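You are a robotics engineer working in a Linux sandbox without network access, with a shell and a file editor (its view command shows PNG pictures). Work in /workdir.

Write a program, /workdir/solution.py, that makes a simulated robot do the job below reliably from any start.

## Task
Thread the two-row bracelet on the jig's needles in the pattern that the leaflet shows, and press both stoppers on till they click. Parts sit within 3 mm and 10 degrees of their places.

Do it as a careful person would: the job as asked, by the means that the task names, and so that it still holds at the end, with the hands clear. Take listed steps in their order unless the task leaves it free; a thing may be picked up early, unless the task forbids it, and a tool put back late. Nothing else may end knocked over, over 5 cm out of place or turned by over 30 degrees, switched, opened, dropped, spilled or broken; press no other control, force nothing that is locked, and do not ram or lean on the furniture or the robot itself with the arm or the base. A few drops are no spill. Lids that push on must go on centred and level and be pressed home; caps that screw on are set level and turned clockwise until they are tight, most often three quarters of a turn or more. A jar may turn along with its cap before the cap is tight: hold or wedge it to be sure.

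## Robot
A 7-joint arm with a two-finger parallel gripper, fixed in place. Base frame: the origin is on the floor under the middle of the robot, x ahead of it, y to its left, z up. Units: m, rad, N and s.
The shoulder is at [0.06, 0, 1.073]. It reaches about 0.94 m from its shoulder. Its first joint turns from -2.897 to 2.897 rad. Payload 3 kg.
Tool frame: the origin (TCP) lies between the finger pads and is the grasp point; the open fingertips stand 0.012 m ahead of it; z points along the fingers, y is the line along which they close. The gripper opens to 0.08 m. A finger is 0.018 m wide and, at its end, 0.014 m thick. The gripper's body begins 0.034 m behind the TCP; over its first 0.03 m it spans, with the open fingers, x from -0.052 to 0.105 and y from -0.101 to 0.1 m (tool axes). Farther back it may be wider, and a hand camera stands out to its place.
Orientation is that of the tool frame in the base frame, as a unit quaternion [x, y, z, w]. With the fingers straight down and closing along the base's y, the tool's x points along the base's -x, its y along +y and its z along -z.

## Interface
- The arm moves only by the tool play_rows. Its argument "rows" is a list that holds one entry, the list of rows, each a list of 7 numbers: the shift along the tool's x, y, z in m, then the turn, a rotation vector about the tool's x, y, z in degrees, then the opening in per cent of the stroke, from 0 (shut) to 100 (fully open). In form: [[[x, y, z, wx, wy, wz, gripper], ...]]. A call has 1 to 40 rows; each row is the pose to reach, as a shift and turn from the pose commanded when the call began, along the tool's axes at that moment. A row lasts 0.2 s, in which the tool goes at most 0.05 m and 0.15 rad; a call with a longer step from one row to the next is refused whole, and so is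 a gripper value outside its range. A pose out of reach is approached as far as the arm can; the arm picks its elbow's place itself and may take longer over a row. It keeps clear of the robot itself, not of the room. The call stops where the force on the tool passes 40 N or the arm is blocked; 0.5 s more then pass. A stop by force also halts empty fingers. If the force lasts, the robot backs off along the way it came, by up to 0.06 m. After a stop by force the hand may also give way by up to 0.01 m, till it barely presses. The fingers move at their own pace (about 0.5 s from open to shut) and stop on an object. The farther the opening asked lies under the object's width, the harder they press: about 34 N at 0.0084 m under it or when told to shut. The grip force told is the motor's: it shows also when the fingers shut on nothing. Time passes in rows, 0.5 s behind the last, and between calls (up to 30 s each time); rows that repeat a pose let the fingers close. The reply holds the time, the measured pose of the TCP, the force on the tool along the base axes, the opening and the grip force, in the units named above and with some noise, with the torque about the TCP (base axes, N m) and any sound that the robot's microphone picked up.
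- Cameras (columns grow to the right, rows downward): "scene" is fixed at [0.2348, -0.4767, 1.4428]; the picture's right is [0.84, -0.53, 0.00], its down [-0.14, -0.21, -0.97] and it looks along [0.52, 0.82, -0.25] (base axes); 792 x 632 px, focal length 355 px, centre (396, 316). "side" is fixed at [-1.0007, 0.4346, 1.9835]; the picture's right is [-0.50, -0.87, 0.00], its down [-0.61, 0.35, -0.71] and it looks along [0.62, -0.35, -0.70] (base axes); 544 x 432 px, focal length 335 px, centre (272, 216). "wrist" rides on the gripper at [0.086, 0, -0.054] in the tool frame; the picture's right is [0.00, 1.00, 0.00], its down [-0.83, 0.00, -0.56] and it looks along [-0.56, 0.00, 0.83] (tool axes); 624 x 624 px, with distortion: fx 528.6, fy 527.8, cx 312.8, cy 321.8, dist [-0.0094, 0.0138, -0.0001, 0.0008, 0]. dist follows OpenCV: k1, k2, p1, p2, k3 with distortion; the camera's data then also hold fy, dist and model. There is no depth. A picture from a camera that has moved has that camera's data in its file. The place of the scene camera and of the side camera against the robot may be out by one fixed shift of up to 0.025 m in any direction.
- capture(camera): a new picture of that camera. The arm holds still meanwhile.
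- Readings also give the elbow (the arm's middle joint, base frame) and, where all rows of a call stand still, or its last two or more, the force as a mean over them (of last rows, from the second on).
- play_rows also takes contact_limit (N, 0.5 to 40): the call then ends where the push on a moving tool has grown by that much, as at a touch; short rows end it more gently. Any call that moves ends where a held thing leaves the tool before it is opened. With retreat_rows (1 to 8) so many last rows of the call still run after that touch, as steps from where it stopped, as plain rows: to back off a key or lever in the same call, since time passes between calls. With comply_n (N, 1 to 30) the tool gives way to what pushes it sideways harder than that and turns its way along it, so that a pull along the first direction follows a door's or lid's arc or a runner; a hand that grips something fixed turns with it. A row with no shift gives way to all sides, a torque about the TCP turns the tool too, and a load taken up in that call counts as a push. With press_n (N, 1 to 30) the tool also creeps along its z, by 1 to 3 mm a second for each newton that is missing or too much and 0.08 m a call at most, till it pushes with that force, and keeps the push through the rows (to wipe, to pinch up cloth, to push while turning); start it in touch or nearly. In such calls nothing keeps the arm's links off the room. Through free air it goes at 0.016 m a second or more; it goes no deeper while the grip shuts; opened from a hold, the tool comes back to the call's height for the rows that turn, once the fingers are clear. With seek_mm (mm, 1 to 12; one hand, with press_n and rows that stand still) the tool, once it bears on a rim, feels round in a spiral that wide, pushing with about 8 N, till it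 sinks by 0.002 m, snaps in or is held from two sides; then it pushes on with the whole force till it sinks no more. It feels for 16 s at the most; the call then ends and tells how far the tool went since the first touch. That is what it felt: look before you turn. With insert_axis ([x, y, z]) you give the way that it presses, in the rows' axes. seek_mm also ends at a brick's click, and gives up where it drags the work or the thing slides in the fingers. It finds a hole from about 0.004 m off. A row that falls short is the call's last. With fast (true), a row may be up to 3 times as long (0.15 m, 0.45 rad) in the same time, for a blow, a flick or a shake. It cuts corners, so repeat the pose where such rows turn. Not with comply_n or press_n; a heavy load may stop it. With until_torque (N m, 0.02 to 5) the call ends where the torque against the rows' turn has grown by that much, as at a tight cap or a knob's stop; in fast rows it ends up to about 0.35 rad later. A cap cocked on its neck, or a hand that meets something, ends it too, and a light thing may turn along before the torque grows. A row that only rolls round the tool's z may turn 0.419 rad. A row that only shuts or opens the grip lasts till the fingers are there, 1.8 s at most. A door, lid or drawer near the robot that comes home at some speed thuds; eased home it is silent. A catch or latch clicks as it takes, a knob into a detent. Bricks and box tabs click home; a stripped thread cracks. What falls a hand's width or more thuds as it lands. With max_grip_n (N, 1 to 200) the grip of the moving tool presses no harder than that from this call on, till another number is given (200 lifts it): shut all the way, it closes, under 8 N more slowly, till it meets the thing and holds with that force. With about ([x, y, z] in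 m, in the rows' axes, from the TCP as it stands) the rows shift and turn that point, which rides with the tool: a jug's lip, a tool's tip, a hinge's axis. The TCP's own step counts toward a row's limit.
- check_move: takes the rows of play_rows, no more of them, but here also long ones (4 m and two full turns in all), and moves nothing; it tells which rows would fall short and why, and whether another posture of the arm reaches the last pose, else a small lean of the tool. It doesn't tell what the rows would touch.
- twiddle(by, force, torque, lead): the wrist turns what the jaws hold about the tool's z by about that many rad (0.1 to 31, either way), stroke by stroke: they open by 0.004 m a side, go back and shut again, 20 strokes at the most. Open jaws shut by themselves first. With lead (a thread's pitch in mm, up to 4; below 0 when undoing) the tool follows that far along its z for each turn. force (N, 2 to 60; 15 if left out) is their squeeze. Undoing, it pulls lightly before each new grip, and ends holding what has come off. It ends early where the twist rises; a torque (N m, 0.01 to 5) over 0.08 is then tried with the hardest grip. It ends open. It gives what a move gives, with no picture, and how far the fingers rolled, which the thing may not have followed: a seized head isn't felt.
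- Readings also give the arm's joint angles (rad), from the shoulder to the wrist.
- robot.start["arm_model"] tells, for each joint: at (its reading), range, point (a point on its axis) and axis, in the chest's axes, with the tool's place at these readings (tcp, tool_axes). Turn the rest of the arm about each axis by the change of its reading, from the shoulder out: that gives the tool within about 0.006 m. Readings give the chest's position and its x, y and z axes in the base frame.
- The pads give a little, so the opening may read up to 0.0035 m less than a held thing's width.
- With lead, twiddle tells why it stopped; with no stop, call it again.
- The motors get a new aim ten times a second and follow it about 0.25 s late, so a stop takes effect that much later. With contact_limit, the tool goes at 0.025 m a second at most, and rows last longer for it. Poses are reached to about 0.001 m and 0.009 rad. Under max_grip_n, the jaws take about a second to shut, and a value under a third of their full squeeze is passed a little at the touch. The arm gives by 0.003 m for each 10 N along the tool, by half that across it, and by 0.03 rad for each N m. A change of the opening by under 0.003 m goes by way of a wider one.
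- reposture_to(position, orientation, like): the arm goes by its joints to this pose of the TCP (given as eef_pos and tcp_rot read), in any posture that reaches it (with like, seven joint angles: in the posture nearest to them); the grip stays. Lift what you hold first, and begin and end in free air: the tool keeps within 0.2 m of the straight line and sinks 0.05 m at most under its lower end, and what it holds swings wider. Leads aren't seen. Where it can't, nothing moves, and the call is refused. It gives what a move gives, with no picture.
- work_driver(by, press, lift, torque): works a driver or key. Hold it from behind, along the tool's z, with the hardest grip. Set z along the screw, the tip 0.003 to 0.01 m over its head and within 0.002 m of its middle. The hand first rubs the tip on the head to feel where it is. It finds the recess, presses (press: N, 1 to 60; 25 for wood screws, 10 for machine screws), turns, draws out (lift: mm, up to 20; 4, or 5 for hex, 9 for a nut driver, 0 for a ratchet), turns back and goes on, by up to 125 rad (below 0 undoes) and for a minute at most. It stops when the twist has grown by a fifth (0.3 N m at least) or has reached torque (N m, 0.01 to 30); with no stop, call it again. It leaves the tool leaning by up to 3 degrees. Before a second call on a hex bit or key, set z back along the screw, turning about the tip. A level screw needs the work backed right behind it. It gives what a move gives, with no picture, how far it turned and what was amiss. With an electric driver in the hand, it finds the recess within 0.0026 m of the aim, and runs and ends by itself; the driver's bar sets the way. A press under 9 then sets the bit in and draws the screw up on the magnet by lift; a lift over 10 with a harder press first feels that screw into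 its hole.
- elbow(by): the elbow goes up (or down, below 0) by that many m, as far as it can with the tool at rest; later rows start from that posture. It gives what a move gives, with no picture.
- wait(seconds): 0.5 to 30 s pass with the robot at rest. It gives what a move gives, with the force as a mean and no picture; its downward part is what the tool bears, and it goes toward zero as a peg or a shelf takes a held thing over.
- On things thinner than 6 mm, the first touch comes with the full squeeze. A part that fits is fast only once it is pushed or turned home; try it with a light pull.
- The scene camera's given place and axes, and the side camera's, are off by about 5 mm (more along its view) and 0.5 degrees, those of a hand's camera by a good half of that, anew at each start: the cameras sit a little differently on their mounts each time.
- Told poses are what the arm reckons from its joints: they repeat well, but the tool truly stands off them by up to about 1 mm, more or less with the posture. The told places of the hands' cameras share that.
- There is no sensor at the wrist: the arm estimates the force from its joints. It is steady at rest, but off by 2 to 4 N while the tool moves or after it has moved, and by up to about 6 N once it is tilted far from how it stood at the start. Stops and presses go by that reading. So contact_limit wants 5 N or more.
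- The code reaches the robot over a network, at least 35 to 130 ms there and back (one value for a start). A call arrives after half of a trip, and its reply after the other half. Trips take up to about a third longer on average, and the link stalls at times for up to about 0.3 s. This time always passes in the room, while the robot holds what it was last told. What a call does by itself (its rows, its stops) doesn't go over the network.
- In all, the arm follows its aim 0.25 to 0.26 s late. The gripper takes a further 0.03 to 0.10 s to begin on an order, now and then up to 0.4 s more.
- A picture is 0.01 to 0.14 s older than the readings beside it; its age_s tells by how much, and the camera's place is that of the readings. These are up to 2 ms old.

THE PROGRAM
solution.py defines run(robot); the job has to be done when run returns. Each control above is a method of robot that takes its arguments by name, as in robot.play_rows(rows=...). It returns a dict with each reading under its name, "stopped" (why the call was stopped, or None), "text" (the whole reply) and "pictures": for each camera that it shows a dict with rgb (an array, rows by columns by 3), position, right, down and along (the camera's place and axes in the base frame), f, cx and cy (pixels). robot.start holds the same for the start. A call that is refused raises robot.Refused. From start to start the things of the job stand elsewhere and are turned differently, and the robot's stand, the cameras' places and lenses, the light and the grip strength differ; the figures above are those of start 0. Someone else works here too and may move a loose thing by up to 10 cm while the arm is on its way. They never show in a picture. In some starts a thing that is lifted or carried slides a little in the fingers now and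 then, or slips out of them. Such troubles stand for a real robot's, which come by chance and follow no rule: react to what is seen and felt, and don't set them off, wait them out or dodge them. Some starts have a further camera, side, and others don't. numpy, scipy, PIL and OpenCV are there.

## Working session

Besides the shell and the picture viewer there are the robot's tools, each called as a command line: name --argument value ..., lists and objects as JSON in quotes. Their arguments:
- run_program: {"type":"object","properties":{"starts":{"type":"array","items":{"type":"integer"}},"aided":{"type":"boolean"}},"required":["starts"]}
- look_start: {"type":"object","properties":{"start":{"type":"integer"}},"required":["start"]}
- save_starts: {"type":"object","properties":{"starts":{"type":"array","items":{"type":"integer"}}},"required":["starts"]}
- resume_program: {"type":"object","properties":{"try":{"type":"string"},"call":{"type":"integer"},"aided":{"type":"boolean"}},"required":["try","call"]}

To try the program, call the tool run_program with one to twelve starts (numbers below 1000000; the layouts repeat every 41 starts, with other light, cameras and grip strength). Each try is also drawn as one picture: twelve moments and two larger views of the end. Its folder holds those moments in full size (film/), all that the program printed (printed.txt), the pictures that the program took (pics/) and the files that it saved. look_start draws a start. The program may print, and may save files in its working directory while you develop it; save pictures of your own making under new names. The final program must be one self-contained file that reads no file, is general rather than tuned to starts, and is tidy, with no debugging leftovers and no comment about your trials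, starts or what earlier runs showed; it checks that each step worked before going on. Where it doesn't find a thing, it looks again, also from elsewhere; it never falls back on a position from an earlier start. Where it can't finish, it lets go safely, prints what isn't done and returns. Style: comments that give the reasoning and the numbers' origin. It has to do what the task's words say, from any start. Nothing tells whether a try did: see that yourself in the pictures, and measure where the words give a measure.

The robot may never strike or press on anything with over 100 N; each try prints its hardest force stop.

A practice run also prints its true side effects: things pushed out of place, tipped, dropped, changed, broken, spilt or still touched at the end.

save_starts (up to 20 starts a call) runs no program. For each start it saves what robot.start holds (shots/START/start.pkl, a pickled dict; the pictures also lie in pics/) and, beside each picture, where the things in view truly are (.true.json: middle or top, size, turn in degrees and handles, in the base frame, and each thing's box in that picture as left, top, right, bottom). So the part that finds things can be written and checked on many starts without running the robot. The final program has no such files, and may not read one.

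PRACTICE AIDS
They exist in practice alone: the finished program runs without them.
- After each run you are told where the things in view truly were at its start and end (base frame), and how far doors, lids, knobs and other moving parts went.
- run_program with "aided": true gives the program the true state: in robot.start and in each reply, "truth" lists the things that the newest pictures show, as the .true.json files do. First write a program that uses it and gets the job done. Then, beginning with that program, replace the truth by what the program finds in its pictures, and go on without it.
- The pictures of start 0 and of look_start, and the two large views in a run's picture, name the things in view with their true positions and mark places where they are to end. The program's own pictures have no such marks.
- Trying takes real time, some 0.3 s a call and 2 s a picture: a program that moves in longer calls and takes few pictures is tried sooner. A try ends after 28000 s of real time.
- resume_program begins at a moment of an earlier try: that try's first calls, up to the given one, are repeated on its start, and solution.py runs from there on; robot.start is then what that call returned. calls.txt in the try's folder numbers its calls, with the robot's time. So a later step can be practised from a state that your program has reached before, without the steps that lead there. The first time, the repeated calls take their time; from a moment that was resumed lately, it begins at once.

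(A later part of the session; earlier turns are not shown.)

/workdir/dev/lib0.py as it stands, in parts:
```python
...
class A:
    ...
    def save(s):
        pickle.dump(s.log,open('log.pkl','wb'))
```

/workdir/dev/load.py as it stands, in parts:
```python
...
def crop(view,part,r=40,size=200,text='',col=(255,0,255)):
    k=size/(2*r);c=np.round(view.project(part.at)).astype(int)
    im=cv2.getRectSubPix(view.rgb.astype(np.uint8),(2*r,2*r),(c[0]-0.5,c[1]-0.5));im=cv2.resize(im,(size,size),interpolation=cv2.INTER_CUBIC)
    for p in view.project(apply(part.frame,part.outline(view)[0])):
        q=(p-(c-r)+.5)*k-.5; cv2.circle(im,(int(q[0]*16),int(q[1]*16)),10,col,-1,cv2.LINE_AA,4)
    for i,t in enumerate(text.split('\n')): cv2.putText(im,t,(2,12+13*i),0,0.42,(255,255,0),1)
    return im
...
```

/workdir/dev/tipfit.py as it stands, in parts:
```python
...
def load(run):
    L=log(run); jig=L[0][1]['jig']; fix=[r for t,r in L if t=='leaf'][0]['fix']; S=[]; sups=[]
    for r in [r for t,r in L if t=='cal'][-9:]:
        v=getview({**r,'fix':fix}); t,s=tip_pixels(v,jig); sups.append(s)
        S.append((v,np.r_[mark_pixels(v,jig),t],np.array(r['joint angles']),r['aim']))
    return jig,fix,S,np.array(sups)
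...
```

View /workdir/runs/056_start38/film.png

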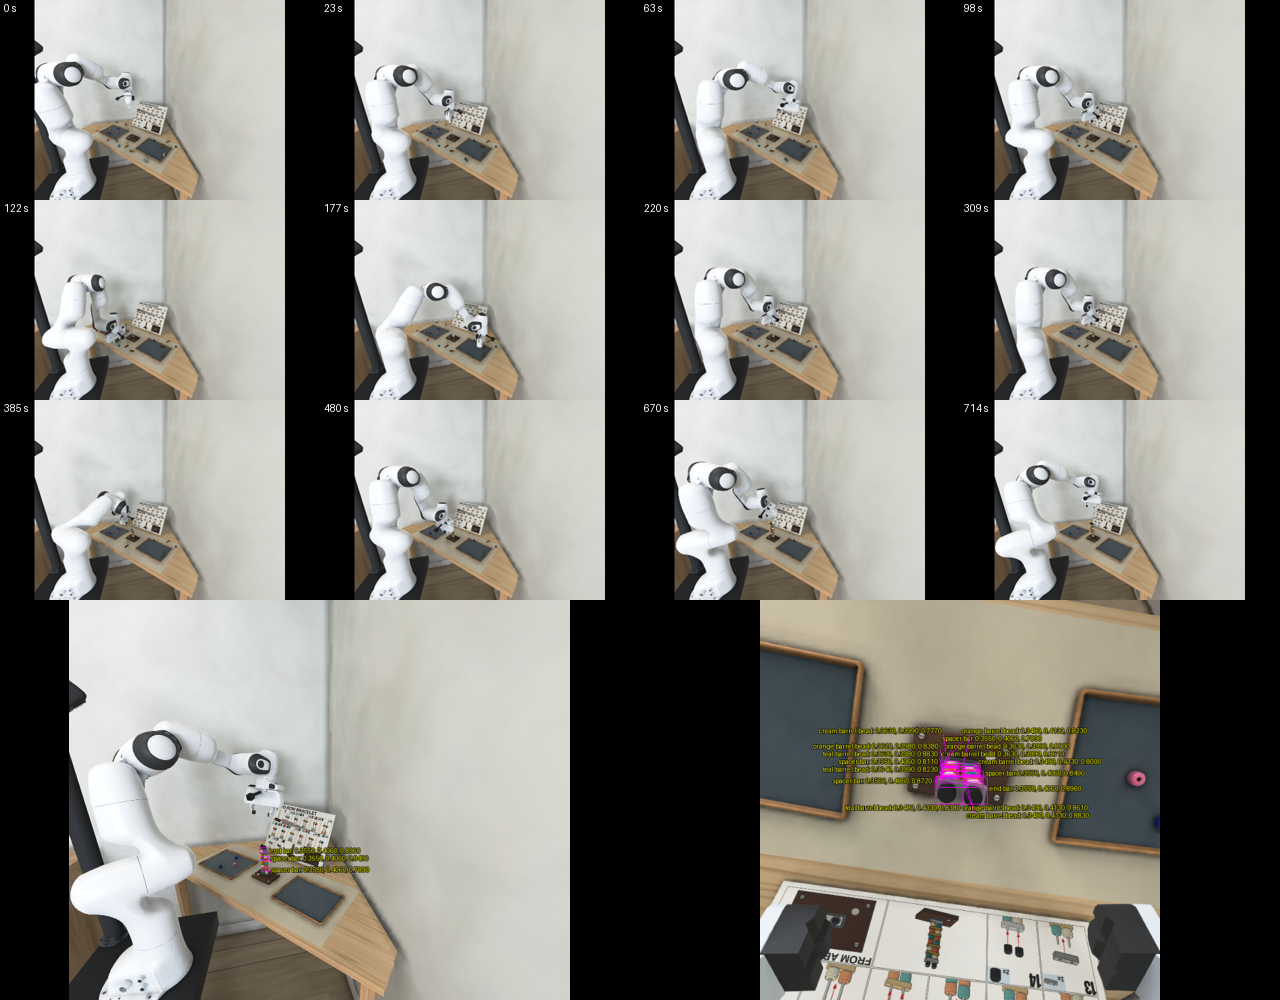

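```bash
cd /workdir; cat > dev/lastviews.py <<'E'
import sys,glob,os
from PIL import Image, ImageDraw
runs=sorted(glob.glob(f'runs/{sys.argv[1]}_start*'),key=lambda r:int(r.split('start')[1]))
W,H=300,420
out=Image.new('RGB',(W*5,H*((len(runs)+4)//5)))
for i,r in enumerate(runs):
    p=sorted(glob.glob(r+'/pics/*_wrist.png'),key=lambda p:int(os.path.basename(p).split('_')[0]))[-1]
    im=Image.open(p).convert('RGB').crop((162,150,462,570))
    ImageDraw.Draw(im).text((4,4),r.split('/')[1],fill=(255,0,255))
    out.paste(im,((i%5)*W,(i//5)*H))
    print(r,len(glob.glob(r+'/pics/*_wrist.png')),open(r+'/printed.txt').read().strip()[-200:])
out.save('dev/a.png')
E
python dev/lastviews.py 056; for r in runs/056_*; do cmp $r/solution.py solution.py; done
```

```text
runs/056_start38 117 The bracelet is threaded as the leaflet shows, and both stoppers have clicked.
runs/056_start39 117 The bracelet is threaded as the leaflet shows, and both stoppers have clicked.
runs/056_start40 121 The bracelet is threaded as the leaflet shows, and both stoppers have clicked.
runs/056_start69 119 The bracelet is threaded as the leaflet shows, and both stoppers have clicked.
runs/056_start70 117 The bracelet is threaded as the leaflet shows, and both stoppers have clicked.
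runs/056_start71 119 The bracelet is threaded as the leaflet shows, and both stoppers have clicked.
runs/056_start72 119 The bracelet is threaded as the leaflet shows, and both stoppers have clicked.
runs/056_start74 119 The bracelet is threaded as the leaflet shows, and both stoppers have clicked.
runs/056_start75 128 The bracelet is threaded as the leaflet shows, and both stoppers have clicked.
runs/056_start76 117 The bracelet is threaded as the leaflet shows, and both stoppers have clicked.
```

View /workdir/dev/a.png

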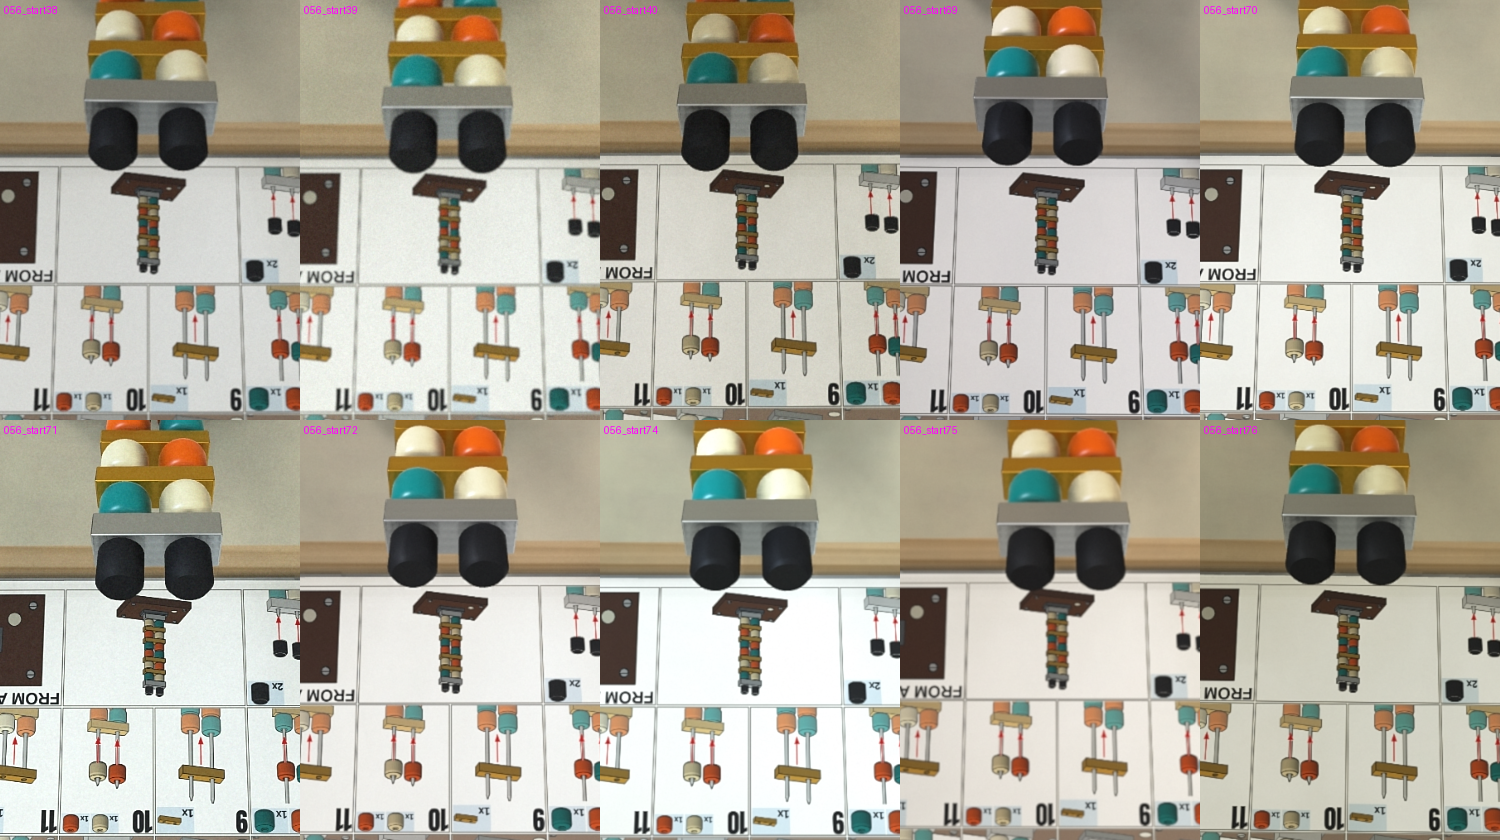

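```bash
cd /workdir; cat runs/056_start75/pics/$(ls runs/056_start75/pics | grep wrist.json | tail -1); echo; cat > dev/seq.py <<'E'
import sys,glob,os,json,numpy as np
for r in sys.argv[1:]:
    ps=sorted(glob.glob(r+'/pics/*_wrist.json'),key=lambda p:int(os.path.basename(p).split('_')[0]))
    s=[]
    for p in ps:
        j=json.load(open(p)); pos=np.array(j['position']); 
        s.append(f"{os.path.basename(p).split('_')[0]}:{(pos[2]-0.74)*1e3:.0f}")
    print(r,' '.join(s)); print()
E
python dev/seq.py runs/056_start{75,40,69,71,72,74}; grep -v "play_rows$\|wait$\|capture$" runs/056_start70/calls.txt | head
```

```text
{"position": [0.5346, 0.071, 1.0169], "right": [-0.0027, 1.0, 0.002], "down": [0.6529, 0.0002, 0.7574], "along": [0.7574, 0.0033, -0.6529], "f": 528.6, "cx": 312.8, "cy": 321.8, "fy": 527.8, "dist": [-0.0094, 0.0138, -0.0001, 0.0008, 0], "model": "radial", "age_s": 0.051}
runs/056_start75 000:439 005:497 008:394 012:268 015:268 019:268 022:268 026:268 029:269 034:267 038:269 047:452 050:380 054:389 057:389 061:389 064:381 068:169 073:69 076:69 080:248 088:218 092:168 097:69 100:69 104:248 112:223 116:172 120:74 124:74 127:249 135:222 140:171 144:69 148:69 152:249 160:228 164:169 168:69 171:69 175:247 183:232 186:168 190:69 194:69 197:248 205:231 208:169 212:69 215:69 221:382 224:389 227:390 231:380 234:343 237:270 242:270 245:170 250:69 253:70 256:248 264:238 267:170 271:69 274:69 278:247 285:241 288:170 293:68 296:68 299:247 307:242 310:169 314:69 317:69 320:247 328:248 332:169 337:69 340:69 343:248 350:248 354:157 358:58 361:58 364:237 371:254 375:192 379:93 382:93 385:272 392:257 396:169 400:69 403:69 406:248 413:258 417:133 428:174 432:73 435:73 439:248 446:265 449:156 453:58 456:58 461:236 468:267 472:206 476:106 479:105 483:285 490:267 493:161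 497:62 500:62 503:236 511:273 514:172 518:72 521:71 524:250 535:277 539:148 543:47 546:47 549:226 561:277

runs/056_start40 000:448 005:496 008:393 012:267 015:267 019:265 022:266 026:266 030:267 035:267 039:266 048:453 053:379 056:389 060:389 063:390 067:381 072:169 077:69 080:69 084:248 092:218 096:169 100:69 104:69 108:247 116:222 123:170 128:69 131:69 135:248 143:222 146:181 151:82 154:82 157:261 165:229 169:168 173:69 176:69 180:249 187:231 191:168 195:69 198:69 202:247 209:232 217:183 223:82 226:82 229:261 237:238 240:169 244:68 247:68 251:247 258:241 261:169 266:69 269:169 273:69 276:69 280:247 287:241 294:169 298:68 301:68 304:248 312:247 315:170 319:69 322:69 325:247 333:248 336:204 340:106 343:106 347:285 354:254 357:169 361:69 364:69 368:248 375:257 381:170 386:69 389:69 393:247 400:258 404:147 411:146 414:174 418:72 421:72 425:248 432:263 435:168 439:69 442:69 445:248 453:267 456:186 460:85 463:85 466:260 474:267 477:205 481:106 484:106 487:281 494:273 498:170 502:72 505:72 508:250 520:278 523:171 528:72 531:72 535:252 547:277

runs/056_start69 000:395 005:497 009:400 012:276 016:274 019:275 023:274 026:274 030:275 035:275 039:275 048:453 052:381 055:389 059:388 062:390 066:365 071:175 076:73 079:73 083:248 091:219 095:173 100:73 103:73 107:248 115:223 119:174 123:73 126:73 130:248 138:222 141:169 146:69 149:69 153:248 161:229 168:169 172:69 175:69 179:248 186:232 190:169 194:68 197:68 202:250 209:232 213:172 217:74 220:74 223:250 231:239 234:168 239:70 242:70 245:249 253:242 256:169 260:69 264:69 267:248 274:241 278:169 282:69 285:69 288:247 296:249 299:168 303:69 306:69 310:248 317:247 320:170 324:70 328:70 331:249 338:254 341:145 346:45 349:44 353:225 360:257 364:156 368:58 371:58 374:238 381:258 385:149 392:147 395:175 399:73 402:73 406:249 413:263 416:182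 420:82 423:82 427:262 434:267 437:169 441:69 444:69 447:249 455:267 458:169 462:68 465:68 468:248 476:273 479:176 483:76 486:76 490:251 504:278 507:171 511:72 514:72 517:250 532:277

runs/056_start71 000:379 005:496 008:397 012:272 015:271 019:272 023:272 026:272 030:271 035:272 039:271 048:453 051:382 055:390 058:389 062:389 065:381 070:169 075:69 078:69 082:247 090:220 095:169 100:70 103:70 107:249 115:222 118:169 123:70 126:70 130:247 138:223 141:169 146:70 149:70 152:249 160:229 168:168 172:70 175:70 179:250 186:232 190:173 194:74 197:74 200:248 208:233 212:169 216:70 219:70 222:248 230:239 233:169 238:70 241:70 244:248 252:243 255:170 259:69 262:69 266:249 273:242 280:174 284:74 287:74 290:248 298:247 301:175 305:73 308:73 312:249 319:249 322:147 327:46 330:46 333:225 340:254 347:157 351:59 354:58 357:237 365:258 369:168 373:70 376:70 380:245 388:258 395:152 403:148 406:174 410:75 413:75 416:249 424:264 427:173 431:74 434:74 437:248 445:268 448:194 452:94 455:94 458:272 465:267 469:206 473:107 476:107 479:282 486:275 489:177 494:76 497:76 500:251 514:278 517:176 521:76 525:76 528:251 542:278

runs/056_start72 000:458 005:496 008:398 012:273 015:272 019:272 023:272 026:273 030:272 035:273 039:272 048:453 053:379 056:389 060:389 063:389 067:382 071:172 076:74 079:74 083:249 091:219 095:169 099:68 103:68 106:248 115:222 119:170 123:70 127:70 130:249 138:222 142:170 146:69 149:69 153:250 161:229 164:172 169:73 172:73 175:247 183:232 187:169 191:70 194:70 198:247 205:233 209:172 213:74 216:74 219:249 227:240 235:173 239:73 243:73 246:248 254:241 258:168 262:69 266:69 269:246 276:243 281:170 285:70 288:70 291:248 299:247 303:168 307:70 310:70 314:248 321:247 324:170 328:69 332:69 336:249 343:254 347:146 351:45 354:45 357:222 364:257 371:169 375:70 378:70 381:248 389:258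 392:170 396:69 399:69 402:248 410:264 413:155 420:155 424:173 428:73 431:73 434:248 441:267 445:144 450:46 453:46 457:222 464:267 471:170 475:69 478:69 481:248 488:274 491:171 496:72 499:72 502:250 515:277 518:173 522:72 525:72 529:251 543:278

runs/056_start74 000:457 005:496 008:401 012:276 015:275 019:276 023:275 026:276 030:276 035:276 039:276 048:452 053:380 056:389 060:389 063:388 067:381 072:168 077:70 080:70 084:249 092:218 096:169 100:68 104:68 108:248 116:224 120:170 124:69 127:69 131:248 139:222 147:172 151:69 155:69 158:249 166:229 170:169 174:69 178:168 182:70 185:69 189:247 196:233 200:169 204:69 207:69 211:248 218:232 223:167 227:69 230:69 233:249 241:239 244:169 249:69 252:69 255:248 263:242 266:169 270:69 273:69 277:249 284:242 291:168 295:69 298:69 301:248 309:248 313:171 317:69 320:69 325:248 332:248 335:174 339:73 343:73 346:247 353:254 356:169 361:68 364:69 367:246 374:257 381:169 385:70 388:70 391:249 399:257 402:159 406:58 409:57 412:237 420:264 423:158 427:58 430:58 433:236 441:266 444:186 448:86 451:86 454:261 462:267 465:177 469:78 472:78 475:252 482:272 487:176 491:75 494:75 497:248 511:277 515:172 519:72 522:72 525:251 538:277

1 4.0 s reposture_to
96 139.2 s elbow
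97 141.4 s reposture_to
406 591.2 s elbow
407 593.4 s reposture_to
```

```bash
cd /workdir; cat > /tmp/m.py <<'E'
from PIL import Image, ImageDraw
items=[(75,208),(75,215),(75,227),(75,245),(40,261),(40,266),(40,269),(40,273),(74,170),(74,174),(74,178),(74,182)]
W=380
out=Image.new('RGB',(W*4,W*3))
for i,(s,n) in enumerate(items):
    im=Image.open(f'runs/056_start{s}/pics/{n:03d}_wrist.png').convert('RGB').resize((W,W))
    ImageDraw.Draw(im).text((4,4),f'{s}:{n}',fill=(255,0,255))
    out.paste(im,((i%4)*W,(i//4)*W))
out.save('dev/a.png')
E
python /tmp/m.py; sed -n 186,202p runs/056_start75/calls.txt; tail -50 runs/056_start70/calls.txt | tr '\n' ';'
```

```text
186 259.9 s capture
187 262.7 s play_rows
188 266.3 s play_rows
189 267.4 s play_rows
190 268.4 s wait
191 268.5 s capture
192 270.4 s play_rows
193 271.5 s wait
194 271.5 s capture
195 273.5 s play_rows
196 274.5 s wait
197 274.6 s capture
198 276.7 s play_rows
199 277.7 s wait
200 277.8 s capture
201 280.1 s play_rows
202 281.1 s wait
431 630.6 s play_rows;432 632.5 s play_rows;433 633.6 s wait;434 633.7 s capture;435 634.7 s play_rows;436 635.7 s wait;437 635.8 s capture;438 639.4 s play_rows;439 640.5 s wait;440 640.5 s capture;441 641.3 s play_rows;442 642.5 s play_rows;443 643.3 s play_rows;444 644.0 s play_rows;445 644.8 s play_rows;446 645.6 s play_rows;447 646.4 s play_rows;448 647.1 s play_rows;449 648.1 s play_rows;450 648.9 s play_rows;451 652.9 s play_rows;452 653.9 s wait;453 654.0 s capture;454 660.6 s play_rows;455 662.1 s play_rows;456 663.2 s wait;457 663.2 s capture;458 664.8 s play_rows;459 666.8 s play_rows;460 667.8 s wait;461 667.9 s capture;462 668.9 s play_rows;463 670.0 s wait;464 670.0 s capture;465 675.1 s play_rows;466 676.1 s wait;467 676.2 s capture;468 677.0 s play_rows;469 678.2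 s play_rows;470 679.0 s play_rows;471 679.8 s play_rows;472 680.5 s play_rows;473 681.3 s play_rows;474 682.1 s play_rows;475 682.9 s play_rows;476 684.1 s play_rows;477 688.1 s play_rows;478 689.2 s wait;479 689.3 s capture;480 691.5 s play_rows;
```

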